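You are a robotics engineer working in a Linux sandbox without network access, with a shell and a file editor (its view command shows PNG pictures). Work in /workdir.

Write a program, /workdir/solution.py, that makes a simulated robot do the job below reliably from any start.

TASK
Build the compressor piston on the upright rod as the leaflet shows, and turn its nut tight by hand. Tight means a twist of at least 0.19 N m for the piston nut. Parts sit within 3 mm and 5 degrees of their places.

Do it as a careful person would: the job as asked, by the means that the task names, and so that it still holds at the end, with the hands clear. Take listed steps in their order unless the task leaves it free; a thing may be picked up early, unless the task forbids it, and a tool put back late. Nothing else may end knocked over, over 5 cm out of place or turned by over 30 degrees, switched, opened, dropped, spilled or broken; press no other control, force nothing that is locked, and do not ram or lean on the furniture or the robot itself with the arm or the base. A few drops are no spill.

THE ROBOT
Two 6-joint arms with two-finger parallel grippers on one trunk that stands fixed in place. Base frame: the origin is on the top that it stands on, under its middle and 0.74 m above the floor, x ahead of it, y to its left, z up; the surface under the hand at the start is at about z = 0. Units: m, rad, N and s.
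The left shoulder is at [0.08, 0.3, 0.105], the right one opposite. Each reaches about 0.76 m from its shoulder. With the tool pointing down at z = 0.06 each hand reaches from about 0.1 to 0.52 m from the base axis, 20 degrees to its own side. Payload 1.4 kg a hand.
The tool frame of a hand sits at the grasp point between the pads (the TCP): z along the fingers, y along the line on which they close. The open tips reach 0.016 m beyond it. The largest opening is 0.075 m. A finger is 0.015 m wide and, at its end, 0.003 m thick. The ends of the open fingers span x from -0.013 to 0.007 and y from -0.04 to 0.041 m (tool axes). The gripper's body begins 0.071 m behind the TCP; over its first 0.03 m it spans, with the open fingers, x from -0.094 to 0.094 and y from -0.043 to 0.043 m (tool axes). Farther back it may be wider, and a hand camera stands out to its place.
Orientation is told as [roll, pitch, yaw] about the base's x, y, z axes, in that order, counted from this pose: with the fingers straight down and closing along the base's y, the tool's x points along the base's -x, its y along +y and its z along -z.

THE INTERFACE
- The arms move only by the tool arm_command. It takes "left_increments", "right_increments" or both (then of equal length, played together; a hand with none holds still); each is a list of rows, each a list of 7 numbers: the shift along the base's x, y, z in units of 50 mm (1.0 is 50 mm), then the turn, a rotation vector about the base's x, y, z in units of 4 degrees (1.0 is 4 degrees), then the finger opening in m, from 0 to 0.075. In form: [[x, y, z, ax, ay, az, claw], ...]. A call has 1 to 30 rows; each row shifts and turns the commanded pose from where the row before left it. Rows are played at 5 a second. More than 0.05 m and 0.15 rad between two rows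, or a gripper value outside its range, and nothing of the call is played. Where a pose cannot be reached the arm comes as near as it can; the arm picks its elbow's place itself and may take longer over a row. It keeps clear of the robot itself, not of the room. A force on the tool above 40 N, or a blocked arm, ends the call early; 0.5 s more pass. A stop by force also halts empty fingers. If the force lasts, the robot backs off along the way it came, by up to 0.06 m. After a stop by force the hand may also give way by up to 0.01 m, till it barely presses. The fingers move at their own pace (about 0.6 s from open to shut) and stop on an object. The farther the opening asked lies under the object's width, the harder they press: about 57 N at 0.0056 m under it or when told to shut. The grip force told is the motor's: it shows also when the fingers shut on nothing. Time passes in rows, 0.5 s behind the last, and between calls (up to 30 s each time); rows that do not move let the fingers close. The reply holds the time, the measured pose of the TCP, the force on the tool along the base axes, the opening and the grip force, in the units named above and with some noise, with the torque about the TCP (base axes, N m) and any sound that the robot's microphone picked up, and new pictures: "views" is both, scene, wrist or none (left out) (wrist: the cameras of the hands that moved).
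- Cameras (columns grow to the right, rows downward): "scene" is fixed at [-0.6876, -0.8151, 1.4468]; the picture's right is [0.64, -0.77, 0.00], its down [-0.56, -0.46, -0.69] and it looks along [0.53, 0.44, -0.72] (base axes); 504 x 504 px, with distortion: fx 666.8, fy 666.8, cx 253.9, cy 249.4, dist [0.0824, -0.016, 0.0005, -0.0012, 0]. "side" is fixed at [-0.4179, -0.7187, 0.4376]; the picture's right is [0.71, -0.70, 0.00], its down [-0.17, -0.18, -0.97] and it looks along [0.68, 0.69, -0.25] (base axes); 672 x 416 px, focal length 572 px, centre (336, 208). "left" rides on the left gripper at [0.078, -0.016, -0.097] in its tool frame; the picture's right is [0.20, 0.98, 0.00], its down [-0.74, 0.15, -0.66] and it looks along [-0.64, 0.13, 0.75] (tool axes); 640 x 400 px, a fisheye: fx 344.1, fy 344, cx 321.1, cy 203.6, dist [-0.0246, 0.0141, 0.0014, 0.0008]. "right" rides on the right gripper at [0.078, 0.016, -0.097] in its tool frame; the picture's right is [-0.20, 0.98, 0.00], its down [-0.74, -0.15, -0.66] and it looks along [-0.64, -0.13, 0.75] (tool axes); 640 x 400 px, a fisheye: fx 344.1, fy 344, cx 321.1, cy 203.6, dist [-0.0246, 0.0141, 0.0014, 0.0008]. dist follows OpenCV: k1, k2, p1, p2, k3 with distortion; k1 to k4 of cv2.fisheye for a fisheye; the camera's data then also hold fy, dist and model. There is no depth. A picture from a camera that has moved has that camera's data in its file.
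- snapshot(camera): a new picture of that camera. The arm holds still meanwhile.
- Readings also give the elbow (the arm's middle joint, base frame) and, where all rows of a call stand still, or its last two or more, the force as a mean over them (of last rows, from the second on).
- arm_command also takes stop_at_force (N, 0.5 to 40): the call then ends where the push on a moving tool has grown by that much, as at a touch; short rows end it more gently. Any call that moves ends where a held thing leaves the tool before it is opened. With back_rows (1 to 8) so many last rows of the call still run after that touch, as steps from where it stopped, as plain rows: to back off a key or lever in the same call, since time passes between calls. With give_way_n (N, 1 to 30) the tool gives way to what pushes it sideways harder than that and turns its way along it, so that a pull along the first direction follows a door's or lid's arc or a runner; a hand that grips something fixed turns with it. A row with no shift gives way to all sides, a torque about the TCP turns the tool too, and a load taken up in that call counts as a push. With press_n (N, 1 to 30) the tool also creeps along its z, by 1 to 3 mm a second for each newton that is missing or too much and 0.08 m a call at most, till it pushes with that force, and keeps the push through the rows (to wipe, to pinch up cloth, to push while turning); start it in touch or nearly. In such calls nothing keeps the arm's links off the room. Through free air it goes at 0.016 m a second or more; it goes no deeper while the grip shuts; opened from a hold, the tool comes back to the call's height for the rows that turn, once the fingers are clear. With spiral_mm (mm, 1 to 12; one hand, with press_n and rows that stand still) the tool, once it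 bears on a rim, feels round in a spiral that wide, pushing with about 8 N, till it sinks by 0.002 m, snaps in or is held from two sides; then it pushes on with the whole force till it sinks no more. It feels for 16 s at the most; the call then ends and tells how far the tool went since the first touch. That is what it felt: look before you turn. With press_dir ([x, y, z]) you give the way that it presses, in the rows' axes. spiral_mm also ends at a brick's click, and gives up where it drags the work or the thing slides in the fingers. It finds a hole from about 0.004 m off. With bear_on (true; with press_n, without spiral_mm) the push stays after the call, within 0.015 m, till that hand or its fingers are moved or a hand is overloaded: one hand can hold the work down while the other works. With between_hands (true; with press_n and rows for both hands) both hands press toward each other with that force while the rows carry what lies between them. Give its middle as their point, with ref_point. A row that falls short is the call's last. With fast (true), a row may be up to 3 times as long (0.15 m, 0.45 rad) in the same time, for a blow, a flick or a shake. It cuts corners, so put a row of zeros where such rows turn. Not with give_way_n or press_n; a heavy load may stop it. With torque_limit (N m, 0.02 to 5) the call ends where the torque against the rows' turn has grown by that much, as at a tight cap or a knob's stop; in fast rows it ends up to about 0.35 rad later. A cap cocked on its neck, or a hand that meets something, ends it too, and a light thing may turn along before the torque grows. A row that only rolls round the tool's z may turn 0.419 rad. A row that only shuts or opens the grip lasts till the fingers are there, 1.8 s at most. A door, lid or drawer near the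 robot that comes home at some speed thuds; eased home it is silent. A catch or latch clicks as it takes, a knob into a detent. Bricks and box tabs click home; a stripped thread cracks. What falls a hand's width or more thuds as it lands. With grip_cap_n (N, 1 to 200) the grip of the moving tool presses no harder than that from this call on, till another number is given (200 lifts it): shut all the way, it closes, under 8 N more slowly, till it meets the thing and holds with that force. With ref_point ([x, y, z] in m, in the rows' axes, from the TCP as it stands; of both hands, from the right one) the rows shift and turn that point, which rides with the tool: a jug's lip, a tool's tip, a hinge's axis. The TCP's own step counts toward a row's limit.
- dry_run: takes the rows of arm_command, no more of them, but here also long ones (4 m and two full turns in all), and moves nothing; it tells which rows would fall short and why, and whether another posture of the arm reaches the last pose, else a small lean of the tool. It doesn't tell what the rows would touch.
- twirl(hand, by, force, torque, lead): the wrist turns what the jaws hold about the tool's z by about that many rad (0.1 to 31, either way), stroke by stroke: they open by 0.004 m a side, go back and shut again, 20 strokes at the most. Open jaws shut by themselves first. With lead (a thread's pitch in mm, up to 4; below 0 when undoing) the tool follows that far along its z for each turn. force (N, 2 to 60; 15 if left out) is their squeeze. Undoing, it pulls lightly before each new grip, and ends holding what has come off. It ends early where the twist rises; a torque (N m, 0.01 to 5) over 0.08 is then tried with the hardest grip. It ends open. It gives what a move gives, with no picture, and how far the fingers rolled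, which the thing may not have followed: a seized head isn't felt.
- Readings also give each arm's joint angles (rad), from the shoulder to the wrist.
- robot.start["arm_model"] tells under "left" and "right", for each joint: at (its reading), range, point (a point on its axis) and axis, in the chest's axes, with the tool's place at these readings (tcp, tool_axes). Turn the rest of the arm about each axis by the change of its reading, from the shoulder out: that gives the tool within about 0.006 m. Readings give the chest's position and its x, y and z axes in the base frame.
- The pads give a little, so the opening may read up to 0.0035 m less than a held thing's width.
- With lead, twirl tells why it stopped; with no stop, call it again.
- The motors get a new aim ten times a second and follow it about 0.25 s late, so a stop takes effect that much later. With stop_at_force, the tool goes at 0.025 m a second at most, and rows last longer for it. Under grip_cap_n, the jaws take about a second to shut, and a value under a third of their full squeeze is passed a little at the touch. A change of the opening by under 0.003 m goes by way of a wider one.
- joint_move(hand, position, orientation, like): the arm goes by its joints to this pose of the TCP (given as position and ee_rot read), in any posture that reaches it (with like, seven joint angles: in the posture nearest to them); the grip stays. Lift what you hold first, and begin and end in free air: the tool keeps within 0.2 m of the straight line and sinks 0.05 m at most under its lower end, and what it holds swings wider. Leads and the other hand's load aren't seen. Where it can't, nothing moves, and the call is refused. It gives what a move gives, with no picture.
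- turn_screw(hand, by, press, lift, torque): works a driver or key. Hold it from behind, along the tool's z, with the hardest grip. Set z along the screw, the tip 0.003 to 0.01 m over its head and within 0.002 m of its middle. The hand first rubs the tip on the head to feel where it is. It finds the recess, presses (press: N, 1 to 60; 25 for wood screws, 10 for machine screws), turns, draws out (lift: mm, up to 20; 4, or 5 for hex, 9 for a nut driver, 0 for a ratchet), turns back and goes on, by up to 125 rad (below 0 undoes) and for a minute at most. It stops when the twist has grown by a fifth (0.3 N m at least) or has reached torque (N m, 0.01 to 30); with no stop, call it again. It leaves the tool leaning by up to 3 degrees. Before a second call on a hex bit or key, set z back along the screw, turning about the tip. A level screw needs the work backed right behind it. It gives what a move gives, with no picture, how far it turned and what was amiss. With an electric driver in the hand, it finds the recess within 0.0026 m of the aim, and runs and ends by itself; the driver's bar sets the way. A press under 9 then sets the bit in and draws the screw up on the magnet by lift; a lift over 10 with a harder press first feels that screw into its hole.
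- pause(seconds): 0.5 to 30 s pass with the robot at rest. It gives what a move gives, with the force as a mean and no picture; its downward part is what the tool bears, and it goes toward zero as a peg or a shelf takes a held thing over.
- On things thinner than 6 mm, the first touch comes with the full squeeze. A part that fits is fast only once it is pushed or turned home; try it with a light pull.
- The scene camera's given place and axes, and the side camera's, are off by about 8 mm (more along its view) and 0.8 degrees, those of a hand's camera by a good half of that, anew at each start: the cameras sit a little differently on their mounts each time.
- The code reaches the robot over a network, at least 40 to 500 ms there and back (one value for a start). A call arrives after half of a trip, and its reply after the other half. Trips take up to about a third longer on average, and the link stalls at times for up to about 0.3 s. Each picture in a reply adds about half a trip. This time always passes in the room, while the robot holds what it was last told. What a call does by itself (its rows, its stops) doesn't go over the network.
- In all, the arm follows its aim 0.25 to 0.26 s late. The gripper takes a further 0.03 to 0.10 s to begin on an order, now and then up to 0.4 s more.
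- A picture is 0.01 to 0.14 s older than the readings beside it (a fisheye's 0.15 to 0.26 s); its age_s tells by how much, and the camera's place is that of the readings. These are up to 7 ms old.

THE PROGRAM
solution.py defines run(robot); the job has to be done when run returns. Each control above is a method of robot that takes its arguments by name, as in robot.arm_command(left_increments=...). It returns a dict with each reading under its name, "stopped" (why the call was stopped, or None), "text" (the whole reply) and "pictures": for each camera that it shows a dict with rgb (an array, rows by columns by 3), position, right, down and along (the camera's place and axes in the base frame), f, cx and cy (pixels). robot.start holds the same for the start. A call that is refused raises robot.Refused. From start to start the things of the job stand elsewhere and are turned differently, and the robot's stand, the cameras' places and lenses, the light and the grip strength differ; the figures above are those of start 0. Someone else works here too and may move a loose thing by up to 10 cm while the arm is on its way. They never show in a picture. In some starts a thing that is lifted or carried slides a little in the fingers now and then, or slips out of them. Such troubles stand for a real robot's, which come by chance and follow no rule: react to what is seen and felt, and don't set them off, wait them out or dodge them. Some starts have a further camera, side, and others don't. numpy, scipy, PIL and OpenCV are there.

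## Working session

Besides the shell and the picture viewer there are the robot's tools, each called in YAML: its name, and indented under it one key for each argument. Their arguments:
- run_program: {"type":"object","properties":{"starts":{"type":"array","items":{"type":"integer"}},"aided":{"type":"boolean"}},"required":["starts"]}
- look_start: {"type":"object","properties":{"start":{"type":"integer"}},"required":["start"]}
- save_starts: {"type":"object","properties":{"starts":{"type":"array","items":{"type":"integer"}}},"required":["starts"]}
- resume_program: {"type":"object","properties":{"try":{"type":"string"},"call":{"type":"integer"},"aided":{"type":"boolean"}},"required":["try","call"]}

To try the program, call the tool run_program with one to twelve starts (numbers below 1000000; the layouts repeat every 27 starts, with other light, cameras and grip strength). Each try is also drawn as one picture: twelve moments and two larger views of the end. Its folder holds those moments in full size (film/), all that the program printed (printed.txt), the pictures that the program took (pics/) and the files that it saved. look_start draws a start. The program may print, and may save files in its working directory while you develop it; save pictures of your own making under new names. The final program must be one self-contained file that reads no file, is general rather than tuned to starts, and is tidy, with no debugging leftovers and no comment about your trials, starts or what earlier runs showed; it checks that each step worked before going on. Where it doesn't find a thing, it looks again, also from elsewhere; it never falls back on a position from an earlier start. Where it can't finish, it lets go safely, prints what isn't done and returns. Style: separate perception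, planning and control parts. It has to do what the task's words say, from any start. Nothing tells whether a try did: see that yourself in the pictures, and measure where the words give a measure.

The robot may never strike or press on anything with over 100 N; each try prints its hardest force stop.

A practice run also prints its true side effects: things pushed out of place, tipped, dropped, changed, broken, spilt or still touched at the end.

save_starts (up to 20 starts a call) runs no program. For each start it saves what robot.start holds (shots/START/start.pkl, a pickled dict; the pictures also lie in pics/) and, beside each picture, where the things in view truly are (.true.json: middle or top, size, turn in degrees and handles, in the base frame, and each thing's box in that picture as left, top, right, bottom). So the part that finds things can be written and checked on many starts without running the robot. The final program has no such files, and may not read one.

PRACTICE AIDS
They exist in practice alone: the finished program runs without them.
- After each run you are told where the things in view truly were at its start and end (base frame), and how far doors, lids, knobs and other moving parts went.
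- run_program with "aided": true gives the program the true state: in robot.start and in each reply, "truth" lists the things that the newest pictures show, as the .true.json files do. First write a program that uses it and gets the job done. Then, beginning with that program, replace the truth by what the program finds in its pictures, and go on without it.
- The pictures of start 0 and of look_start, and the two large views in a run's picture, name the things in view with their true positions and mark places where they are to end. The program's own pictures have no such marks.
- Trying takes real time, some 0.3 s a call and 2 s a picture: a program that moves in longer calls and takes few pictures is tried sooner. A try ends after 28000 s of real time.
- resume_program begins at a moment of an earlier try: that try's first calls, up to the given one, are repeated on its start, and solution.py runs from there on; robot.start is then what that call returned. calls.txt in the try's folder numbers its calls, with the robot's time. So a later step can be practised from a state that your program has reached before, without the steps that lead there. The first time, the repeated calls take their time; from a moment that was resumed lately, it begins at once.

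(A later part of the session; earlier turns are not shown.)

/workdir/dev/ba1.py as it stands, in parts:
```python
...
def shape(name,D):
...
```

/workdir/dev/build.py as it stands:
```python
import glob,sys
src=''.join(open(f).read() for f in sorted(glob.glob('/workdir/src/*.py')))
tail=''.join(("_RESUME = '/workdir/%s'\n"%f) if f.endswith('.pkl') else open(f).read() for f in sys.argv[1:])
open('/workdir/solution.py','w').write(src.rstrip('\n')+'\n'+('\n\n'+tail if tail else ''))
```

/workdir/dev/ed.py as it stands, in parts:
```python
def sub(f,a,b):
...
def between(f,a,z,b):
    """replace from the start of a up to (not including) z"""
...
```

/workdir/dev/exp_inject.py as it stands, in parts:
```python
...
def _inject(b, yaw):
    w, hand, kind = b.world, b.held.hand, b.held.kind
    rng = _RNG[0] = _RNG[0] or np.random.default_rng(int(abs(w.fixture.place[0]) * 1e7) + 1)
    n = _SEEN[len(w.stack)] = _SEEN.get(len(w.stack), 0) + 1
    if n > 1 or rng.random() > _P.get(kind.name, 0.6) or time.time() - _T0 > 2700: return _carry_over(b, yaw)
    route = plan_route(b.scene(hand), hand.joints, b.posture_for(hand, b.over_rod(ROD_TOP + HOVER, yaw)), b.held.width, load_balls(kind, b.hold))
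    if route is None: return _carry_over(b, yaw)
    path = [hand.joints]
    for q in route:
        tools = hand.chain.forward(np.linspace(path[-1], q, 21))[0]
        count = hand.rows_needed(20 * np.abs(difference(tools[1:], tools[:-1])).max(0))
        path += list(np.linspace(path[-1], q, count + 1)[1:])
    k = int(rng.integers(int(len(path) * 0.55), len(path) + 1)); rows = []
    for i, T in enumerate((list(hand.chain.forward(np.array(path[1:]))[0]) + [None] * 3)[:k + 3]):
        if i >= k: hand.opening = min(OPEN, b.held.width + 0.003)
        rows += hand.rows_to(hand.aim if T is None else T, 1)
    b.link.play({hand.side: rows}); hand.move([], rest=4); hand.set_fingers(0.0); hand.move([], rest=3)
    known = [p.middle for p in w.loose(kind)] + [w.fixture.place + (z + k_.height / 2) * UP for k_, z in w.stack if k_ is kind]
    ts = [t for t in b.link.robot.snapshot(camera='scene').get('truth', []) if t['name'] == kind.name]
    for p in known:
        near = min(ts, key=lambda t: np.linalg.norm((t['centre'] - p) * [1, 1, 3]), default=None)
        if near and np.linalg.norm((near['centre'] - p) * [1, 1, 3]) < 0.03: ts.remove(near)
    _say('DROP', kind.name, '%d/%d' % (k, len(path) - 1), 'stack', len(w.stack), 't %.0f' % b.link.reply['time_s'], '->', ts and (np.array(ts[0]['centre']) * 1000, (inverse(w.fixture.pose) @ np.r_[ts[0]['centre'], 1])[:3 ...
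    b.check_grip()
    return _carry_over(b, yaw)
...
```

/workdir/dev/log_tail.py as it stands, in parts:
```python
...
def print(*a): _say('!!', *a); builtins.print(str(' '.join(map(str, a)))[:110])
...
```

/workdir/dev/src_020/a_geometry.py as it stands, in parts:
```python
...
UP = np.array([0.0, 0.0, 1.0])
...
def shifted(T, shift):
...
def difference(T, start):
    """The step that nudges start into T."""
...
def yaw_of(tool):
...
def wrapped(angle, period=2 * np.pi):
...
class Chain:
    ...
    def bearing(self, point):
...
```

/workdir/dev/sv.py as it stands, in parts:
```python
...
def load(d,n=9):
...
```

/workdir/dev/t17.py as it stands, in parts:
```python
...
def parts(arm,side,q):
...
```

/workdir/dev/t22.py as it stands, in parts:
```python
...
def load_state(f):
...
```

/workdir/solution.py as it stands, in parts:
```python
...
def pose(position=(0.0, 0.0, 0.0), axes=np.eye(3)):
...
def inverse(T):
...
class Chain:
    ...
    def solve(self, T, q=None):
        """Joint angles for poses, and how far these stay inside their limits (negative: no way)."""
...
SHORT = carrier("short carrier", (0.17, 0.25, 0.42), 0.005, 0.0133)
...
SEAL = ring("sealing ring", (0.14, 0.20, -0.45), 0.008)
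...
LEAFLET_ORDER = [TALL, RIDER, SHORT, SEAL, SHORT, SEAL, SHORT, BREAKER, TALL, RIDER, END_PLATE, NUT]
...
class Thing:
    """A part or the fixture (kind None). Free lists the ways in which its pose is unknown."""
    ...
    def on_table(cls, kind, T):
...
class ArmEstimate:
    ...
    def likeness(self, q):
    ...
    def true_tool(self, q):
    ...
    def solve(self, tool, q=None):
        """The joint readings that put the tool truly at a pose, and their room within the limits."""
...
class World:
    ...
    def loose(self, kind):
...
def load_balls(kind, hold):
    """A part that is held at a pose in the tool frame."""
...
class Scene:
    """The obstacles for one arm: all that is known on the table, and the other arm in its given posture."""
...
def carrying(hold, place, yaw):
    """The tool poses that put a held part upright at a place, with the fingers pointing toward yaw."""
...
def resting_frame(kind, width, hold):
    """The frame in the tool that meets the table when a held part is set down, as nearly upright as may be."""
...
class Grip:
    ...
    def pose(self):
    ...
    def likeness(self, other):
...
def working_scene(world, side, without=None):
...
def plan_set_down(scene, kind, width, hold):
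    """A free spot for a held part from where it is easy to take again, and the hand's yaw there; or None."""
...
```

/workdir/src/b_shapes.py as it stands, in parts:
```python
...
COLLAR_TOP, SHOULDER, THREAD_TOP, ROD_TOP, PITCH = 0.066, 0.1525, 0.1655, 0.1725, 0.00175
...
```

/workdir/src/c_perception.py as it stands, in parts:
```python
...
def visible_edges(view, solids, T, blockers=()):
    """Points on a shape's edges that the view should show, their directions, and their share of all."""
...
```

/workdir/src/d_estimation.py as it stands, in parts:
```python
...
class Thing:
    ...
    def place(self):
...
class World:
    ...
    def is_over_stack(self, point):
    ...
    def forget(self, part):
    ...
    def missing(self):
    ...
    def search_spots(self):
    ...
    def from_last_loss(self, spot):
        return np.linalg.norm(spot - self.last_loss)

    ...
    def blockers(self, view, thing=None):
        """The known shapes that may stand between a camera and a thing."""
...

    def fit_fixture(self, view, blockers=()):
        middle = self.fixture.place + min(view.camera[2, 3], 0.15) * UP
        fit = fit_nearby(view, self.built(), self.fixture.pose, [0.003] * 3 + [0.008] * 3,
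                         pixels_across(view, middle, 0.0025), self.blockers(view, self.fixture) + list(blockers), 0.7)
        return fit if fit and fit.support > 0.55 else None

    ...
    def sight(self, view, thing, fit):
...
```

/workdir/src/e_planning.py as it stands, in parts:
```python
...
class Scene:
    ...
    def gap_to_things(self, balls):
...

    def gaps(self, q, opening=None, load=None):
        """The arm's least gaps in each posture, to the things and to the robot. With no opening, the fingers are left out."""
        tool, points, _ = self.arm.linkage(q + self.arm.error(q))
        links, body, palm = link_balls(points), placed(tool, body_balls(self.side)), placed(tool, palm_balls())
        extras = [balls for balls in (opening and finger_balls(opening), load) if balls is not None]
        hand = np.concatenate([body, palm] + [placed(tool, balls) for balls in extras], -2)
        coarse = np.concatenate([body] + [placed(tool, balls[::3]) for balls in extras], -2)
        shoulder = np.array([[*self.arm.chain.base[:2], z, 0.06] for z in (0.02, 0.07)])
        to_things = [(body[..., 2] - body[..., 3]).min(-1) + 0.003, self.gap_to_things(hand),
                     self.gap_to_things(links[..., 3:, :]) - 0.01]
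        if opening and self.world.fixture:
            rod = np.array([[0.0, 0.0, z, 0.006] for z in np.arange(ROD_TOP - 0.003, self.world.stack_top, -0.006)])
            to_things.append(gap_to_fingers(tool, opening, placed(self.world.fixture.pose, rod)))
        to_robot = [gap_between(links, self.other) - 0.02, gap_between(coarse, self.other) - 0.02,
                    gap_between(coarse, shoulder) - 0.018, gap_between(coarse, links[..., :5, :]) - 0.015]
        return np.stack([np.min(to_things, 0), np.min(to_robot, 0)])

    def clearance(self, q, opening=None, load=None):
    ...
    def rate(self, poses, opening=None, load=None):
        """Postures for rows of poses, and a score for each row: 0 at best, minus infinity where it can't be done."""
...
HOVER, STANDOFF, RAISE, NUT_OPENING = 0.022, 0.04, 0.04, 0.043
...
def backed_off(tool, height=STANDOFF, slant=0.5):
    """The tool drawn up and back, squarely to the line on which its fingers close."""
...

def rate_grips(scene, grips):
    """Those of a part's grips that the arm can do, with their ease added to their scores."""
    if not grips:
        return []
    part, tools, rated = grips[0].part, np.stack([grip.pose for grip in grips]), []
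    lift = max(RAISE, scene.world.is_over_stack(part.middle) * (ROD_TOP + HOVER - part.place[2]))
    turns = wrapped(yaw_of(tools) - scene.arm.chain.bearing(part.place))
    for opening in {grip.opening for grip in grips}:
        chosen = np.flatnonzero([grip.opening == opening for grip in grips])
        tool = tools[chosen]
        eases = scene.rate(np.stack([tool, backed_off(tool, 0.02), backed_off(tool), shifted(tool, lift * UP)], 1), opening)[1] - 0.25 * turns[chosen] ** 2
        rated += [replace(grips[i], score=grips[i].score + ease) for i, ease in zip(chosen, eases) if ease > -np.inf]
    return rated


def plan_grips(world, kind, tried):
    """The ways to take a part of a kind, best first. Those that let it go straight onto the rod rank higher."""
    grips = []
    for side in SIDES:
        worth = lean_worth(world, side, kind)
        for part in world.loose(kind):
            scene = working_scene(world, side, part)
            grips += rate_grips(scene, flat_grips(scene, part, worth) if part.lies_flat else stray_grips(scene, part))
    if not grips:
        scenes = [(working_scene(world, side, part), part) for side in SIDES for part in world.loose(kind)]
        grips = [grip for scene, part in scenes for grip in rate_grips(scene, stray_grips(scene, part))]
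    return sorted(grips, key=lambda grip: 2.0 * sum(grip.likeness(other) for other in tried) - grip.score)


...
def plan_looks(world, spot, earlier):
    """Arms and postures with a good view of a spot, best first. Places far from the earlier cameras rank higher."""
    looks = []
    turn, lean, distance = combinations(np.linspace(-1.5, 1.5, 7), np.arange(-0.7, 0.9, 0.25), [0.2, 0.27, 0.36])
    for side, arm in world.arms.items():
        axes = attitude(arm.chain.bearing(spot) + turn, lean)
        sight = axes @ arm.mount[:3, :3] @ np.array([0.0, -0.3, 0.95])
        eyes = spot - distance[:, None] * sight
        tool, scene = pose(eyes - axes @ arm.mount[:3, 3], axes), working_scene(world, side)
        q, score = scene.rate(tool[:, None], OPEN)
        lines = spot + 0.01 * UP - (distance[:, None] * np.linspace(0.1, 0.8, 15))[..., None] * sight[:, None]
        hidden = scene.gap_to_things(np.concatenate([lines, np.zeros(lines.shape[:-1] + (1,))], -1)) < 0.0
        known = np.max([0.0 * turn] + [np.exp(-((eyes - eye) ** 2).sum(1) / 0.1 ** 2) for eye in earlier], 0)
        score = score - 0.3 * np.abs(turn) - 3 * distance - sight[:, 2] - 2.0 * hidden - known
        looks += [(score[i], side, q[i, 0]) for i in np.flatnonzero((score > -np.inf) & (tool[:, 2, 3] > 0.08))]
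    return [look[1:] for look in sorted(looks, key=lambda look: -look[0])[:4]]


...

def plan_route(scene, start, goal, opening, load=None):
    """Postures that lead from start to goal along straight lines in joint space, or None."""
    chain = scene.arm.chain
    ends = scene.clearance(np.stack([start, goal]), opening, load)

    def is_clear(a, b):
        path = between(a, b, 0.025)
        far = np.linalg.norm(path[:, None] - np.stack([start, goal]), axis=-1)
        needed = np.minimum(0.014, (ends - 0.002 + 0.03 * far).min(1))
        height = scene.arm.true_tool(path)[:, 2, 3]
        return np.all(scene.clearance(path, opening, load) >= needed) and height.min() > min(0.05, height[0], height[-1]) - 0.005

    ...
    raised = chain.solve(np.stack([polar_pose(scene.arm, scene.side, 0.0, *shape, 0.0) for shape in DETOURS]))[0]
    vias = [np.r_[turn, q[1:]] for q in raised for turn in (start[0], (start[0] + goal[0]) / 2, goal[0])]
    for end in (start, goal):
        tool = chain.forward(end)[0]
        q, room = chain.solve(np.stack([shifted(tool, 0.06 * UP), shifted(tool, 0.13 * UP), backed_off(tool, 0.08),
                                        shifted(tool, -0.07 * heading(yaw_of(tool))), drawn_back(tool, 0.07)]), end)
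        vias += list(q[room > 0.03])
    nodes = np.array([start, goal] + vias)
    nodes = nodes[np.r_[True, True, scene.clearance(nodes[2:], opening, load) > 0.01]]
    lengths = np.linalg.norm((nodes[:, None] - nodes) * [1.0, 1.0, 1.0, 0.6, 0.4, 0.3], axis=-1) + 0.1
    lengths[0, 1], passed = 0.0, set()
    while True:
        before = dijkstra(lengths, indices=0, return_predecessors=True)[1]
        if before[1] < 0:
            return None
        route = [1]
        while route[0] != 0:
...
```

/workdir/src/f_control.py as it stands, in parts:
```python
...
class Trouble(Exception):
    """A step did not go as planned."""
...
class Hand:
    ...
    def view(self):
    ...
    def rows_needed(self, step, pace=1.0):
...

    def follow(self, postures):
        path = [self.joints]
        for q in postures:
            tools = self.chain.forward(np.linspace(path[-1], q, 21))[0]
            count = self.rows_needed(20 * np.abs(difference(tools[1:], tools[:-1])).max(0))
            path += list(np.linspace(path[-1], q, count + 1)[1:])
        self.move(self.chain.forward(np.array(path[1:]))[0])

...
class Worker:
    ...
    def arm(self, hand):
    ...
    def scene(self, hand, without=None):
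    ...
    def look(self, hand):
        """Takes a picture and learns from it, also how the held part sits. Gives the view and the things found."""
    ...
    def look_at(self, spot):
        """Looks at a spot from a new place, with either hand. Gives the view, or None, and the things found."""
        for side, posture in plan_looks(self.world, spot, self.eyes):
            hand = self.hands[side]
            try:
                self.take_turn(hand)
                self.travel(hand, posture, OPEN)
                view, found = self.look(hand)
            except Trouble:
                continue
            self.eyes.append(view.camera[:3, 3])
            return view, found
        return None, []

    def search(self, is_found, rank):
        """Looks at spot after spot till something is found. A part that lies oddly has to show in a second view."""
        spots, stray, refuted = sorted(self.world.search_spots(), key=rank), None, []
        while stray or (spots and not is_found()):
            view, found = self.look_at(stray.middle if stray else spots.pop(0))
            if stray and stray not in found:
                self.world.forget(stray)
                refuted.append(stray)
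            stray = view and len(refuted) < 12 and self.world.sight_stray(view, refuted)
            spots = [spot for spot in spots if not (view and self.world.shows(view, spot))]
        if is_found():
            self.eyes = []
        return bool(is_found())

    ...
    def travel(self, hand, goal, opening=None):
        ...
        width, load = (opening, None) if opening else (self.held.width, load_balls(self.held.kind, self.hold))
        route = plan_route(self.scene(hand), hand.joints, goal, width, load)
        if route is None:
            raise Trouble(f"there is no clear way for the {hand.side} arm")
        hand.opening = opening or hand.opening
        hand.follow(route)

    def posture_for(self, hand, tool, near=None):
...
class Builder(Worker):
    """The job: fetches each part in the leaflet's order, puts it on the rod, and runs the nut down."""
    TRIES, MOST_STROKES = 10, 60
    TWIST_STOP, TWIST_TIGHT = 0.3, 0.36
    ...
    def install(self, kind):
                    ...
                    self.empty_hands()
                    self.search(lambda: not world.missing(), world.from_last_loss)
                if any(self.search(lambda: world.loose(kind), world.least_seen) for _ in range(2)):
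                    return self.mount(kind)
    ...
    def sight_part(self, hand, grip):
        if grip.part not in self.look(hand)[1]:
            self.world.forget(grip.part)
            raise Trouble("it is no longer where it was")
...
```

```bash
cd /workdir && cp -r src dev/src_021 && cat > /tmp/e.py <<'E'
from ed import *
sub('e', '''    def gaps(self, q, opening=None, load=None):''', '''    def blocks_sight(self, eyes, spot):
        """For each camera place, whether a known thing stands between it and a spot."""
        lines = spot + np.linspace(0.1, 0.9, 25)[:, None] * (eyes[..., None, :] - spot)
        return self.gap_to_things(np.concatenate([lines, np.zeros(lines.shape[:-1] + (1,))], -1)) < 0.0

    def gaps(self, q, opening=None, load=None):''')
sub('e', '''        lines = spot + 0.01 * UP - (distance[:, None] * np.linspace(0.1, 0.8, 15))[..., None] * sight[:, None]
        hidden = scene.gap_to_things(np.concatenate([lines, np.zeros(lines.shape[:-1] + (1,))], -1)) < 0.0
''', '''        hidden = scene.blocks_sight(eyes, spot + 0.01 * UP)
''')
between('e', 'def rate_grips(', 'def plan_grips(', '''def rate_grips(scene, grips):
    """Those of a part's grips that the arm can do, with their ease and the camera's view added to their scores."""
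    rated = []
    for opening in {grip.opening for grip in grips}:
        chosen = [grip for grip in grips if grip.opening == opening]
        part, tools = chosen[0].part, np.stack([grip.pose for grip in chosen])
        lift = max(RAISE, scene.world.is_over_stack(part.middle) * (ROD_TOP + HOVER - part.place[2]))
        ways = np.stack([tools, backed_off(tools, 0.02), backed_off(tools), shifted(tools, lift * UP)], 1)
        turns = wrapped(yaw_of(tools) - scene.arm.chain.bearing(part.place))
        hidden = scene.blocks_sight((ways[:, :3] @ scene.arm.mount)[..., :3, 3], part.middle).mean(1)
        eases = scene.rate(ways, opening)[1] - 0.25 * turns ** 2 - hidden
        rated += [replace(grip, score=grip.score + ease) for grip, ease in zip(chosen, eases) if ease > -np.inf]
    return rated


''')
sub('e', '''def plan_route(scene, start, goal, opening, load=None):
    """Postures that lead from start to goal along straight lines in joint space, or None."""''',
'''def plan_route(scene, start, goal, opening, load, margin):
    """Postures that lead from start to goal along straight lines in joint space, a margin clear of things; or None."""''')
sub('e', 'needed = np.minimum(0.014, (ends', 'needed = np.minimum(margin, (ends')
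sub('e', 'scene.clearance(nodes[2:], opening, load) > 0.01]]', 'scene.clearance(nodes[2:], opening, load) > 0.7 * margin]]')
sub('f', '''        route = plan_route(self.scene(hand), hand.joints, goal, width, load)
        if route is None:
            raise Trouble(f"there is no clear way for the {hand.side} arm")
        hand.opening = opening or hand.opening
        hand.follow(route)
''', '''        for margin, pace in ((0.014, 1.0), (0.006, 0.3)):
            route = plan_route(self.scene(hand), hand.joints, goal, width, load, margin)
            if route:
                hand.opening = opening or hand.opening
                return hand.follow(route, pace)
        raise Trouble(f"there is no clear way for the {hand.side} arm")
''')
sub('f', 'def follow(self, postures):', 'def follow(self, postures, pace):')
sub('f', 'count = self.rows_needed(20 * np.abs(difference(tools[1:], tools[:-1])).max(0))', 'count = self.rows_needed(20 * np.abs(difference(tools[1:], tools[:-1])).max(0), pace)')
sub('f', '''        if grip.part not in self.look(hand)[1]:
            self.world.forget(grip.part)''', '''        view, found = self.look(hand)
        if grip.part not in found and not self.world.is_hidden(view, grip.part):
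            self.world.forget(grip.part)''')
sub('d', '''    def fit_fixture(self, view, blockers=()):''', '''    def is_hidden(self, view, part):
        """Whether a part is still thought to be there, but other things cover too much of it in a view."""
        return part in self.parts and visible_edges(view, part.kind.solids, part.pose, self.blockers(view, part))[2] < 0.65

    def fit_fixture(self, view, blockers=()):''')
sub('d', 'return np.linalg.norm(spot - self.last_loss)', 'return np.linalg.norm((spot - self.last_loss)[:2])')
sub('f', '''    def search(self, is_found, rank):
        """Looks at spot after spot till something is found. A part that lies oddly has to show in a second view."""
        spots, stray, refuted = sorted(self.world.search_spots(), key=rank), None, []
''', '''    def search(self, is_found, rank, limit=np.inf):
        """Looks at the spots that rank under a limit till something is found. A part that lies oddly has to show twice."""
        spots = sorted((spot for spot in self.world.search_spots() if rank(spot) < limit), key=rank)
        stray, refuted = None, []
''')
sub('f', '''                    self.search(lambda: not world.missing(), world.from_last_loss)
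''', '''                    for reach in (0.15, 0.3, np.inf):
                        self.search(lambda: not world.missing(), world.from_last_loss, reach)
''')
sub('f', 'TRIES, MOST_STROKES = 10, 60', 'TRIES, MOST_STROKES = 14, 60')
E
PYTHONPATH=dev:$PYTHONPATH python /tmp/e.py && sed -i 's/load_balls(kind, b.hold))$/load_balls(kind, b.hold), 0.014)/; s/1e7) + 1)/1e7) + 2)/' dev/exp_inject.py && grep -n "plan_route\|default_rng" dev/exp_inject.py && python dev/build.py && cat dev/t22.py && grep -ln "plan_grips" dev/*.py
```

```text
5:    rng = _RNG[0] = _RNG[0] or np.random.default_rng(int(abs(w.fixture.place[0]) * 1e7) + 2)
8:    route = plan_route(b.scene(hand), hand.joints, b.posture_for(hand, b.over_rod(ROD_TOP + HOVER, yaw)), b.held.width, load_balls(kind, b.hold), 0.014)
from off import *
def load_state(f):
    w=pickle.load(open(f,'rb'))[0]
    for t in w.parts+[s.thing for s in w.sightings]:
        if t.kind: t.kind=BYNAME[t.kind.name]
    w.stack=[(BYNAME[k.name],z) for k,z in w.stack]
    if w.bare.shape[1]==387: w.bare=np.pad(w.bare,((0,0),(40,40)))
    return w
if __name__=='__main__':
    w=load_state('runs/015_start1/state_10.pkl')
    print(w.fixture.place,[(p.kind.name,p.place) for p in w.parts])
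    part=w.loose(END_PLATE)[0]
    for side in SIDES:
        sc=working_scene(w,side,part); b=sc.arm.chain.bearing(part.place); print(side,sc.arm.chain.radius(part.place))
        for lean in (-0.45,-0.3,-0.15,0,0.15,0.3,0.46,0.62,0.78):
            row=[]
            for turn in np.linspace(-1.6,1.6,9):
                tool=grip_pose(END_PLATE,part.place,b+turn,lean)
                q,room=sc.arm.solve(np.stack([tool,backed_off(tool),shifted(tool,RAISE*UP)]))
                g=sc.clearance(q,opening_for(END_PLATE)).min() if room.min()>-1 else np.nan
                row.append('%5.2f/%4.0f'%(room.min(),g*1000))
            print('%5.2f'%lean,*row)
dev/exp_flip.py
dev/t14.py
dev/t25.py
dev/t38.py
```

```bash
cd /workdir && export OMP_NUM_THREADS=1 && cat > dev/t40.py <<'E'
from t22 import *
import solution as S
def show(w,kind,n=3):
    t0=time.time(); gs=plan_grips(w,kind,[])
    for g in gs[:n]:
        sc=working_scene(w,g.side,g.part); hid=sc.blocks_sight((np.stack([g.pose,backed_off(g.pose)])@sc.arm.mount)[:,:3,3],g.part.middle)
        print('  ',kind.name,g.side,'w %.0f lean %.2f yaw %.2f score %.1f'%(g.width*1000,np.arctan2(-g.local[2,0],-g.local[2,2]),yaw_of(g.pose),g.score),hid,'%.1fs'%(time.time()-t0))
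    return gs
w=load_state('runs/021_start10/state_6.pkl'); w.parts=[p for p in w.parts if p.kind is not SHORT]+[Thing(SHORT,pose([0.3885,-0.0201,0.0125]))]
gs=show(w,SHORT)
L=pickle.load(open('runs/021_start10/log.pkl','rb')); arm=w.arms['right']; q=np.array(L[430]['right_joint angles'])[arm.chain.used]
part=w.parts.pop(); hold=inverse(arm.true_tool(q))@shifted(part.pose,0.04*UP); sc=working_scene(w,'right')
spot,yaw=plan_set_down(sc,SHORT,0.04,hold); goal=arm.solve(carrying(resting_frame(SHORT,0.04,hold),spot+RAISE*UP,yaw))[0]
for m in (0.014,0.006): r=plan_route(sc,q,goal,0.04,load_balls(SHORT,hold),m); print(m,r and len(r))
w=load_state('runs/021_start10/state_5.pkl'); w.parts=[p for p in w.parts if p.kind is not SEAL]+[Thing.on_table(SEAL,pose([0.3585,0.0964,0]))]; show(w,SEAL)
n=ch=0
for d in sorted(glob.glob('runs/017_start*'))[:8]:
    for k in (0,3,6,9,11):
        try: w=load_state(d+'/state_%d.pkl'%k)
        except Exception: continue
        kind=LEAFLET_ORDER[k]
        if not w.loose(kind): continue
        g=plan_grips(w,kind,[])[0]; keep=Scene.blocks_sight; Scene.blocks_sight=lambda s,e,p: np.zeros(e.shape[:-1],bool); h=plan_grips(w,kind,[])[0]; Scene.blocks_sight=keep
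        n+=1
        if g.likeness(h)<0.99: ch+=1; print(d,k,g.side,h.side,'%.2f %.2f'%(g.score,h.score))
print(n,ch)
E
PYTHONPATH=dev:$PYTHONPATH python dev/t40.py
```

```text
   short carrier right w 40 lean 0.15 yaw -0.52 score 18.1 [ True  True] 7.7s
   short carrier right w 40 lean -0.00 yaw -0.52 score 17.8 [ True  True] 7.7s
0.014 2
0.006 2
   sealing ring left w 52 lean 0.46 yaw -0.60 score -1.4 [False False] 1.2s
   sealing ring left w 52 lean 0.46 yaw -0.80 score -1.5 [False False] 1.2s
   sealing ring left w 52 lean 0.38 yaw -0.60 score -1.6 [False False] 1.2s
40 0
```

```bash
cd /workdir && python dev/build.py dev/log_tail.py
```

```text
(no output)
```

run_program:
  starts: [2,14,35,45,46,30,31,32,33,43,44,27]
  aided: true

```text
start 2: the program ran to its end; ended at 1028 s after 464 calls; force stops 0; side effects: none; picture: runs/022_start2/film.png
truly, at the start (base frame, m): tall carrier middle [0.489, 0.119, 0.01], turned 143.0 degrees; rider band middle [0.212, 0.135, 0.007], turned -143.0 degrees; short carrier middle [0.184, -0.056, 0.007], turned -25.0 degrees; sealing ring middle [0.214, 0.236, 0.004], turned 97.0 degrees; short carrier middle [0.332, 0.374, 0.007], turned 29.0 degrees; sealing ring middle [0.297, -0.164, 0.004], turned -175.0 degrees; short carrier middle [0.432, -0.049, 0.007], turned 85.0 degrees; breaker ring middle [0.527, 0.363, 0.004], turned -78.0 degrees; tall carrier middle [0.461, -0.161, 0.01], turned 120.0 degrees; rider band middle [0.429, 0.229, 0.007], turned 145.0 degrees; end plate middle [0.303, 0.272, 0.005], turned -13.0 degrees; piston nut middle [0.342, -0.07, 0.007], turned 73.0 degrees; leaflet middle [0.666, 0.097, 0.133], turned -92.0 degrees
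truly, at the end (base frame, m): tall carrier middle [0.335, 0.05, 0.076], turned 119.0 degrees; rider band middle [0.336, 0.05, 0.079], turned -167.0 degrees; short carrier middle [0.335, 0.05, 0.093], turned -2.0 degrees; sealing ring middle [0.336, 0.05, 0.108], turned 68.0 degrees; short carrier middle [0.335, 0.05, 0.106], turned -36.0 degrees; sealing ring middle [0.335, 0.049, 0.095], turned -160.0 degrees; short carrier middle [0.335, 0.05, 0.119], turned 57.0 degrees; breaker ring middle [0.335, 0.05, 0.122], turned -76.0 degrees; tall carrier middle [0.335, 0.05, 0.136], turned 143.0 degrees; rider band middle [0.335, 0.05, 0.139], turned 103.0 degrees; end plate middle [0.335, 0.05, 0.151], turned -60.0 degrees; piston nut middle [0.335, 0.05, 0.162], turned 30.0 degrees
breaker ring: it is no longer where it was
built 11 sim 1028 real 2428 cpu 346 calls 465

start 14: the program ran to its end; ended at 1136 s after 479 calls; force stops 0; side effects: none; picture: runs/022_start14/film.png
truly, at the start (base frame, m): tall carrier middle [0.158, -0.007, 0.01], turned -3.0 degrees; rider band middle [0.201, -0.116, 0.007], turned -55.0 degrees; short carrier middle [0.442, 0.086, 0.007], turned -113.0 degrees; sealing ring middle [0.181, 0.242, 0.004], turned 59.0 degrees; short carrier middle [0.454, 0.405, 0.007], turned 107.0 degrees; sealing ring middle [0.484, -0.053, 0.004], turned -121.0 degrees; short carrier middle [0.327, -0.187, 0.007], turned -32.0 degrees; breaker ring middle [0.331, 0.325, 0.004], turned -51.0 degrees; tall carrier middle [0.35, 0.218, 0.01], turned 129.0 degrees; rider band middle [0.239, 0.007, 0.007], turned 86.0 degrees; end plate middle [0.456, 0.266, 0.005], turned 75.0 degrees; piston nut middle [0.472, -0.251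, 0.007], turned 82.0 degrees; leaflet middle [0.648, -0.01, 0.133], turned -87.0 degrees
truly, at the end (base frame, m): tall carrier middle [0.335, 0.05, 0.076], turned 26.0 degrees; rider band middle [0.336, 0.05, 0.079], turned -26.0 degrees; short carrier middle [0.335, 0.05, 0.119], turned -129.0 degrees; sealing ring middle [0.336, 0.05, 0.109], turned -4.0 degrees; short carrier middle [0.335, 0.05, 0.106], turned 47.0 degrees; sealing ring middle [0.335, 0.049, 0.095], turned -102.0 degrees; short carrier middle [0.335, 0.05, 0.093], turned -66.0 degrees; breaker ring middle [0.335, 0.049, 0.122], turned -103.0 degrees; tall carrier middle [0.335, 0.05, 0.136], turned 97.0 degrees; rider band middle [0.335, 0.05, 0.139], turned 98.0 degrees; end plate middle [0.335, 0.05, 0.151], turned 32.0 degrees; piston nut middle [0.335, 0.05, 0.162], turned 77.0 degrees
short carrier: it is not gripped as it should be: the fingers are 0 mm apart
built 11 sim 1136 real 2442 cpu 364 calls 480

start 35: the program ran to its end; ended at 1034 s after 481 calls; force stops 0; side effects: none; picture: runs/022_start35/film.png
truly, at the start (base frame, m): tall carrier middle [0.475, 0.111, 0.01], turned -113.0 degrees; rider band middle [0.355, -0.212, 0.007], turned 77.0 degrees; short carrier middle [0.256, -0.184, 0.007], turned -150.0 degrees; sealing ring middle [0.282, 0.194, 0.004], turned -100.0 degrees; short carrier middle [0.441, 0.225, 0.007], turned -165.0 degrees; sealing ring middle [0.397, -0.316, 0.004], turned 165.0 degrees; short carrier middle [0.437, -0.216, 0.007], turned 86.0 degrees; breaker ring middle [0.218, 0.281, 0.004], turned 97.0 degrees; tall carrier middle [0.441, 0.001, 0.01], turned 149.0 degrees; rider band middle [0.243,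 0.038, 0.007], turned 89.0 degrees; end plate middle [0.162, -0.007, 0.005], turned -55.0 degrees; piston nut middle [0.242, -0.049, 0.007], turned -150.0 degrees; leaflet middle [0.645, -0.02, 0.133], turned -95.0 degrees
truly, at the end (base frame, m): tall carrier middle [0.335, -0.05, 0.136], turned -145.0 degrees; rider band middle [0.336, -0.05, 0.079], turned 102.0 degrees; short carrier middle [0.335, -0.05, 0.119], turned -132.0 degrees; sealing ring middle [0.335, -0.05, 0.109], turned -127.0 degrees; short carrier middle [0.335, -0.05, 0.093], turned 152.0 degrees; sealing ring middle [0.335, -0.05, 0.095], turned -151.0 degrees; short carrier middle [0.335, -0.05, 0.106], turned 113.0 degrees; breaker ring middle [0.336, -0.05, 0.122], turned 61.0 degrees; tall carrier middle [0.335, -0.05, 0.076], turned 133.0 degrees; rider band middle [0.336, -0.05, 0.139], turned 75.0 degrees; end plate middle [0.335, -0.05, 0.151], turned -91.0 degrees; piston nut middle [0.335, -0.05, 0.162], turned 127.0 degrees
built 11 sim 1034 real 2425 cpu 352 calls 482

start 45: the program ran to its end; ended at 1118 s after 510 calls; force stops 0; side effects: none; picture: runs/022_start45/film.png
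truly, at the start (base frame, m): tall carrier middle [0.497, 0.084, 0.01], turned 149.0 degrees; rider band middle [0.356, -0.115, 0.007], turned -47.0 degrees; short carrier middle [0.284, 0.119, 0.007], turned -106.0 degrees; sealing ring middle [0.274, -0.143, 0.004], turned 8.0 degrees; short carrier middle [0.445, 0.235, 0.007], turned -47.0 degrees; sealing ring middle [0.48, -0.243, 0.004], turned -20.0 degrees; short carrier middle [0.409, -0.335, 0.007], turned -61.0 degrees; breaker ring middle [0.134, 0.186, 0.004], turned -56.0 degrees; tall carrier middle [0.242, -0.298, 0.01], turned -139.0 degrees; rider band middle [0.243, 0.256, 0.007], turned 123.0 degrees; end plate middle [0.16, -0.02, 0.005], turned 108.0 degrees; piston nut middle [0.447, -0.114, 0.007], turned -127.0 degrees; leaflet middle [0.672, -0.044, 0.133], turned -88.0 degrees
truly, at the end (base frame, m): tall carrier middle [0.335, 0.0, 0.136], turned 121.0 degrees; rider band middle [0.336, 0.0, 0.079], turned -33.0 degrees; short carrier middle [0.335, 0.0, 0.119], turned -126.0 degrees; sealing ring middle [0.335, 0.0, 0.095], turned 17.0 degrees; short carrier middle [0.335, 0.0, 0.093], turned -88.0 degrees; sealing ring middle [0.335, 0.0, 0.109], turned 17.0 degrees; short carrier middle [0.335, 0.0, 0.106], turned -11.0 degrees; breaker ring middle [0.335, -0.001, 0.122], turned 175.0 degrees; tall carrier middle [0.335, 0.0, 0.076], turned -116.0 degrees; rider band middle [0.336, 0.0, 0.139], turned 94.0 degrees; end plate middle [0.335, 0.0, 0.151], turned 128.0 degrees; piston nut middle [0.335, 0.0, 0.162], turned -165.0 degrees
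short carrier: the left arm's move ended early: stopped in row 7 (left hand): the held thing left the tool; th
breaker ring: it is no longer where it was
breaker ring: the right arm's move ended early: stopped in row 11 (right hand): the held thing left the tool; 
breaker ring: it has to be laid flat first
built 11 sim 1118 real 2567 cpu 413 calls 511

start 46: the program ran to its end; ended at 1189 s after 486 calls; force stops 0; side effects: none; picture: runs/022_start46/film.png
truly, at the start (base frame, m): tall carrier middle [0.282, -0.198, 0.01], turned -179.0 degrees; rider band middle [0.206, -0.125, 0.007], turned -17.0 degrees; short carrier middle [0.47, -0.017, 0.007], turned 155.0 degrees; sealing ring middle [0.221, -0.02, 0.004], turned -148.0 degrees; short carrier middle [0.423, 0.112, 0.007], turned -105.0 degrees; sealing ring middle [0.388, -0.362, 0.004], turned 0.0 degrees; short carrier middle [0.275, -0.338, 0.007], turned -120.0 degrees; breaker ring middle [0.453, -0.125, 0.004], turned -86.0 degrees; tall carrier middle [0.459, -0.21, 0.01], turned -6.0 degrees; rider band middle [0.384, 0.239, 0.007], turned 145.0 degrees; end plate middle [0.176, 0.081, 0.005], turned 128.0 degrees; piston nut middle [0.157, -0.034, 0.007], turned -92.0 degrees; leaflet middle [0.652, -0.023, 0.133], turned -90.0 degrees
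truly, at the end (base frame, m): tall carrier middle [0.335, -0.05, 0.076], turned -158.0 degrees; rider band middle [0.335, -0.05, 0.139], turned -9.0 degrees; short carrier middle [0.335, -0.05, 0.093], turned 133.0 degrees; sealing ring middle [0.335, -0.051, 0.095], turned -154.0 degrees; short carrier middle [0.335, -0.05, 0.106], turned -120.0 degrees; sealing ring middle [0.335, -0.05, 0.108], turned 41.0 degrees; short carrier middle [0.335, -0.05, 0.119], turned -55.0 degrees; breaker ring middle [0.335, -0.049, 0.122], turned -78.0 degrees; tall carrier middle [0.335, -0.05, 0.136], turned 12.0 degrees; rider band middle [0.336, -0.05, 0.079], turned 122.0 degrees; end plate middle [0.335, -0.05, 0.151], turned 84.0 degrees; piston nut middle [0.335, -0.05, 0.162], turned -102.0 degrees
sealing ring: it is no longer where it was
sealing ring: the right arm's move ended early: stopped in row 9 (right hand): the held thing left the tool; t
built 11 sim 1189 real 2541 cpu 387 calls 487

start 30: the program ran to its end; ended at 1207 s after 482 calls; force stops 0; side effects: none; picture: runs/022_start30/film.png
truly, at the start (base frame, m): tall carrier middle [0.418, 0.278, 0.01], turned -89.0 degrees; rider band middle [0.522, -0.074, 0.007], turned 97.0 degrees; short carrier middle [0.224, 0.062, 0.007], turned -53.0 degrees; sealing ring middle [0.289, -0.129, 0.004], turned -100.0 degrees; short carrier middle [0.499, 0.216, 0.007], turned 46.0 degrees; sealing ring middle [0.167, 0.145, 0.004], turned 5.0 degrees; short carrier middle [0.426, -0.055, 0.007], turned 156.0 degrees; breaker ring middle [0.455, 0.024, 0.004], turned -84.0 degrees; tall carrier middle [0.495, 0.122, 0.01], turned 18.0 degrees; rider band middle [0.373, -0.234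, 0.007], turned -131.0 degrees; end plate middle [0.309, 0.306, 0.005], turned 174.0 degrees; piston nut middle [0.474, -0.142, 0.007], turned 5.0 degrees; leaflet middle [0.672, 0.004, 0.133], turned -91.0 degrees
truly, at the end (base frame, m): tall carrier middle [0.335, 0.0, 0.136], turned -138.0 degrees; rider band middle [0.336, 0.0, 0.139], turned 125.0 degrees; short carrier middle [0.335, 0.0, 0.119], turned -91.0 degrees; sealing ring middle [0.336, -0.001, 0.095], turned -87.0 degrees; short carrier middle [0.335, 0.0, 0.093], turned 8.0 degrees; sealing ring middle [0.336, 0.0, 0.109], turned -27.0 degrees; short carrier middle [0.335, 0.0, 0.106], turned 167.0 degrees; breaker ring middle [0.335, -0.001, 0.122], turned -100.0 degrees; tall carrier middle [0.335, 0.0, 0.076], turned -8.0 degrees; rider band middle [0.335, 0.0, 0.079], turned -96.0 degrees; end plate middle [0.335, 0.0, 0.151], turned 119.0 degrees; piston nut middle [0.335, 0.0, 0.162], turned 15.0 degrees
short carrier: the left arm's move ended early: stopped in row 7 (left hand): the held thing left the tool; th
built 11 sim 1207 real 2557 cpu 411 calls 483

start 31: the program ran to its end; ended at 997 s after 465 calls; force stops 0; side effects: none; picture: runs/022_start31/film.png
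truly, at the start (base frame, m): tall carrier middle [0.248, 0.015, 0.01], turned 95.0 degrees; rider band middle [0.477, 0.07, 0.007], turned -151.0 degrees; short carrier middle [0.161, -0.005, 0.007], turned 91.0 degrees; sealing ring middle [0.207, 0.182, 0.004], turned 66.0 degrees; short carrier middle [0.455, 0.206, 0.007], turned 169.0 degrees; sealing ring middle [0.182, -0.084, 0.004], turned 167.0 degrees; short carrier middle [0.337, -0.129, 0.007], turned -81.0 degrees; breaker ring middle [0.464, -0.043, 0.004], turned -117.0 degrees; tall carrier middle [0.347, 0.231, 0.01], turned -147.0 degrees; rider band middle [0.432, 0.333, 0.007], turned 114.0 degrees; end plate middle [0.538, 0.385, 0.005], turned 59.0 degrees; piston nut middle [0.401, -0.251, 0.007], turned 136.0 degrees; leaflet middle [0.661, -0.024, 0.133], turned -87.0 degrees
truly, at the end (base frame, m): tall carrier middle [0.335, 0.05, 0.136], turned 118.0 degrees; rider band middle [0.335, 0.049, 0.139], turned -169.0 degrees; short carrier middle [0.335, 0.05, 0.093], turned 123.0 degrees; sealing ring middle [0.336, 0.05, 0.109], turned 42.0 degrees; short carrier middle [0.335, 0.05, 0.106], turned 136.0 degrees; sealing ring middle [0.336, 0.05, 0.095], turned -163.0 degrees; short carrier middle [0.335, 0.05, 0.119], turned -70.0 degrees; breaker ring middle [0.335, 0.05, 0.122], turned -100.0 degrees; tall carrier middle [0.335, 0.05, 0.076], turned -167.0 degrees; rider band middle [0.335, 0.049, 0.079], turned 64.0 degrees; end plate middle [0.335, 0.05, 0.151], turned 0.0 degrees; piston nut middle [0.335, 0.05, 0.162], turned 141.0 degrees
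tall carrier: it is no longer where it was
built 11 sim 997 real 2386 cpu 344 calls 466

start 32: the program ran to its end; ended at 1106 s after 468 calls; force stops 0; side effects: none; picture: runs/022_start32/film.png
truly, at the start (base frame, m): tall carrier middle [0.254, -0.103, 0.01], turned -39.0 degrees; rider band middle [0.137, -0.105, 0.007], turned -26.0 degrees; short carrier middle [0.437, 0.111, 0.007], turned -125.0 degrees; sealing ring middle [0.22, 0.092, 0.004], turned 165.0 degrees; short carrier middle [0.489, -0.133, 0.007], turned -164.0 degrees; sealing ring middle [0.244, -0.329, 0.004], turned -135.0 degrees; short carrier middle [0.377, -0.146, 0.007], turned 43.0 degrees; breaker ring middle [0.096, 0.007, 0.004], turned -31.0 degrees; tall carrier middle [0.408, -0.347, 0.01], turned 72.0 degrees; rider band middle [0.483, -0.01, 0.007], turned 175.0 degrees; end plate middle [0.304, 0.202, 0.005], turned -106.0 degrees; piston nut middle [0.453, -0.254, 0.007], turned -118.0 degrees; leaflet middle [0.671, 0.011, 0.133], turned -93.0 degrees
truly, at the end (base frame, m): tall carrier middle [0.335, 0.0, 0.076], turned -26.0 degrees; rider band middle [0.336, 0.0, 0.139], turned -2.0 degrees; short carrier middle [0.335, 0.0, 0.093], turned -151.0 degrees; sealing ring middle [0.335, 0.0, 0.108], turned 165.0 degrees; short carrier middle [0.335, 0.0, 0.119], turned -147.0 degrees; sealing ring middle [0.336, 0.0, 0.095], turned -114.0 degrees; short carrier middle [0.335, 0.0, 0.106], turned 45.0 degrees; breaker ring middle [0.335, -0.001, 0.122], turned 67.0 degrees; tall carrier middle [0.335, 0.0, 0.136], turned 120.0 degrees; rider band middle [0.335, 0.001, 0.079], turned 173.0 degrees; end plate middle [0.335,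 0.0, 0.151], turned -141.0 degrees; piston nut middle [0.335, 0.0, 0.162], turned -116.0 degrees
built 11 sim 1106 real 2431 cpu 327 calls 469

start 33: the program ran to its end; ended at 1008 s after 452 calls; force stops 0; side effects: none; picture: runs/022_start33/film.png
truly, at the start (base frame, m): tall carrier middle [0.192, -0.009, 0.01], turned 136.0 degrees; rider band middle [0.476, -0.262, 0.007], turned -22.0 degrees; short carrier middle [0.295, -0.101, 0.007], turned 97.0 degrees; sealing ring middle [0.477, 0.017, 0.004], turned -16.0 degrees; short carrier middle [0.287, 0.172, 0.007], turned 113.0 degrees; sealing ring middle [0.169, -0.195, 0.004], turned -7.0 degrees; short carrier middle [0.212, -0.106, 0.007], turned 93.0 degrees; breaker ring middle [0.458, 0.177, 0.004], turned -23.0 degrees; tall carrier middle [0.436, -0.091, 0.01], turned -99.0 degrees; rider band middle [0.336, 0.088, 0.007], turned -175.0 degrees; end plate middle [0.192, 0.26, 0.005], turned -41.0 degrees; piston nut middle [0.408, -0.219, 0.007], turned 121.0 degrees; leaflet middle [0.669, 0.13, 0.133], turned -91.0 degrees
truly, at the end (base frame, m): tall carrier middle [0.335, 0.0, 0.076], turned 155.0 degrees; rider band middle [0.335, 0.001, 0.079], turned 21.0 degrees; short carrier middle [0.335, 0.0, 0.119], turned 94.0 degrees; sealing ring middle [0.335, -0.001, 0.109], turned -32.0 degrees; short carrier middle [0.335, 0.0, 0.106], turned 93.0 degrees; sealing ring middle [0.335, -0.001, 0.095], turned 21.0 degrees; short carrier middle [0.335, 0.0, 0.093], turned 113.0 degrees; breaker ring middle [0.335, -0.001, 0.122], turned -57.0 degrees; tall carrier middle [0.335, 0.0, 0.136], turned -84.0 degrees; rider band middle [0.335, -0.001,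 0.139], turned -143.0 degrees; end plate middle [0.335, 0.0, 0.151], turned -63.0 degrees; piston nut middle [0.335, 0.0, 0.162], turned 138.0 degrees
built 11 sim 1008 real 2294 cpu 314 calls 453

start 43: the program ran to its end; ended at 1014 s after 471 calls; force stops 0; side effects: none; picture: runs/022_start43/film.png
truly, at the start (base frame, m): tall carrier middle [0.263, 0.133, 0.01], turned 166.0 degrees; rider band middle [0.418, -0.385, 0.007], turned -98.0 degrees; short carrier middle [0.223, -0.008, 0.007], turned -148.0 degrees; sealing ring middle [0.389, 0.14, 0.004], turned 91.0 degrees; short carrier middle [0.314, -0.17, 0.007], turned 28.0 degrees; sealing ring middle [0.209, -0.218, 0.004], turned 65.0 degrees; short carrier middle [0.392, -0.219, 0.007], turned 1.0 degrees; breaker ring middle [0.443, 0.238, 0.004], turned -165.0 degrees; tall carrier middle [0.312, -0.388, 0.01], turned 177.0 degrees; rider band middle [0.476, -0.021, 0.007], turned -48.0 degrees; end plate middle [0.333, 0.237, 0.005], turned -112.0 degrees; piston nut middle [0.406, -0.311, 0.007], turned 124.0 degrees; leaflet middle [0.666, -0.091, 0.133], turned -92.0 degrees
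truly, at the end (base frame, m): tall carrier middle [0.335, -0.05, 0.136], turned 138.0 degrees; rider band middle [0.335, -0.049, 0.079], turned -42.0 degrees; short carrier middle [0.335, -0.05, 0.093], turned -139.0 degrees; sealing ring middle [0.336, -0.05, 0.109], turned 77.0 degrees; short carrier middle [0.335, -0.05, 0.119], turned 40.0 degrees; sealing ring middle [0.336, -0.051, 0.095], turned 85.0 degrees; short carrier middle [0.335, -0.05, 0.106], turned 28.0 degrees; breaker ring middle [0.335, -0.051, 0.122], turned 147.0 degrees; tall carrier middle [0.335, -0.05, 0.076], turned -109.0 degrees; rider band middle [0.335, -0.05, 0.139], turned -56.0 degrees; end plate middle [0.335, -0.05, 0.151], turned -157.0 degrees; piston nut middle [0.335, -0.05, 0.162], turned 126.0 degrees
sealing ring: it is no longer where it was
built 11 sim 1014 real 2425 cpu 346 calls 472

start 44: the program ran to its end; ended at 1045 s after 483 calls; force stops 0; side effects: none; picture: runs/022_start44/film.png
truly, at the start (base frame, m): tall carrier middle [0.194, 0.133, 0.01], turned -33.0 degrees; rider band middle [0.212, -0.028, 0.007], turned -136.0 degrees; short carrier middle [0.323, 0.093, 0.007], turned 90.0 degrees; sealing ring middle [0.253, 0.3, 0.004], turned -163.0 degrees; short carrier middle [0.474, -0.057, 0.007], turned 134.0 degrees; sealing ring middle [0.131, -0.173, 0.004], turned 8.0 degrees; short carrier middle [0.3, -0.353, 0.007], turned 150.0 degrees; breaker ring middle [0.398, 0.277, 0.004], turned -158.0 degrees; tall carrier middle [0.354, -0.238, 0.01], turned -13.0 degrees; rider band middle [0.433, 0.079, 0.007], turned 32.0 degrees; end plate middle [0.517, 0.095, 0.005], turned -72.0 degrees; piston nut middle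 [0.541, -0.323, 0.007], turned 114.0 degrees; leaflet middle [0.68, -0.091, 0.133], turned -88.0 degrees
truly, at the end (base frame, m): tall carrier middle [0.335, -0.05, 0.076], turned -68.0 degrees; rider band middle [0.335, -0.051, 0.079], turned -125.0 degrees; short carrier middle [0.335, -0.05, 0.093], turned 71.0 degrees; sealing ring middle [0.335, -0.049, 0.095], turned 164.0 degrees; short carrier middle [0.335, -0.05, 0.119], turned 140.0 degrees; sealing ring middle [0.336, -0.05, 0.108], turned 66.0 degrees; short carrier middle [0.335, -0.05, 0.106], turned -159.0 degrees; breaker ring middle [0.336, -0.05, 0.122], turned 147.0 degrees; tall carrier middle [0.335, -0.05, 0.136], turned 11.0 degrees; rider band middle [0.336, -0.049, 0.139], turned 33.0 degrees; end plate middle [0.335, -0.05, 0.151], turned -109.0 degrees; piston nut middle [0.335, -0.05, 0.162], turned 119.0 degrees
short carrier: it did not go home, so it is lifted and lined up anew
sealing ring: the left arm's move ended early: left hand out of reach, approached as far as the arm can: row 1
built 11 sim 1045 real 2489 cpu 361 calls 484

start 27: the program ran to its end; ended at 1045 s after 457 calls; force stops 0; side effects: none; picture: runs/022_start27/film.png
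truly, at the start (base frame, m): tall carrier middle [0.418, 0.012, 0.01], turned -158.0 degrees; rider band middle [0.256, -0.178, 0.007], turned 163.0 degrees; short carrier middle [0.2, -0.024, 0.007], turned -172.0 degrees; sealing ring middle [0.168, 0.098, 0.004], turned 91.0 degrees; short carrier middle [0.406, -0.105, 0.007], turned 146.0 degrees; sealing ring middle [0.349, 0.096, 0.004], turned -121.0 degrees; short carrier middle [0.408, -0.235, 0.007], turned -79.0 degrees; breaker ring middle [0.394, 0.267, 0.004], turned -23.0 degrees; tall carrier middle [0.44, -0.346, 0.01], turned -171.0 degrees; rider band middle [0.089, -0.103, 0.007], turned 33.0 degrees; end plate middle [0.244, 0.16, 0.005], turned 91.0 degrees; piston nut middle [0.225, -0.311, 0.007], turned 5.0 degrees; leaflet middle [0.61, 0.054, 0.133], turned -97.0 degrees
truly, at the end (base frame, m): tall carrier middle [0.285, -0.05, 0.136], turned 180.0 degrees; rider band middle [0.286, -0.05, 0.079], turned 160.0 degrees; short carrier middle [0.285, -0.05, 0.119], turned -156.0 degrees; sealing ring middle [0.285, -0.049, 0.095], turned 62.0 degrees; short carrier middle [0.285, -0.05, 0.106], turned 161.0 degrees; sealing ring middle [0.285, -0.05, 0.109], turned -146.0 degrees; short carrier middle [0.285, -0.05, 0.093], turned -44.0 degrees; breaker ring middle [0.285, -0.049, 0.122], turned -78.0 degrees; tall carrier middle [0.285, -0.05, 0.076], turned -118.0 degrees; rider band middle [0.286, -0.05, 0.139], turned 18.0 degrees; end plate middle [0.285, -0.05, 0.151], turned 65.0 degrees; piston nut middle [0.285, -0.05, 0.162], turned 76.0 degrees
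built 11 sim 1044 real 2375 cpu 348 calls 458
```

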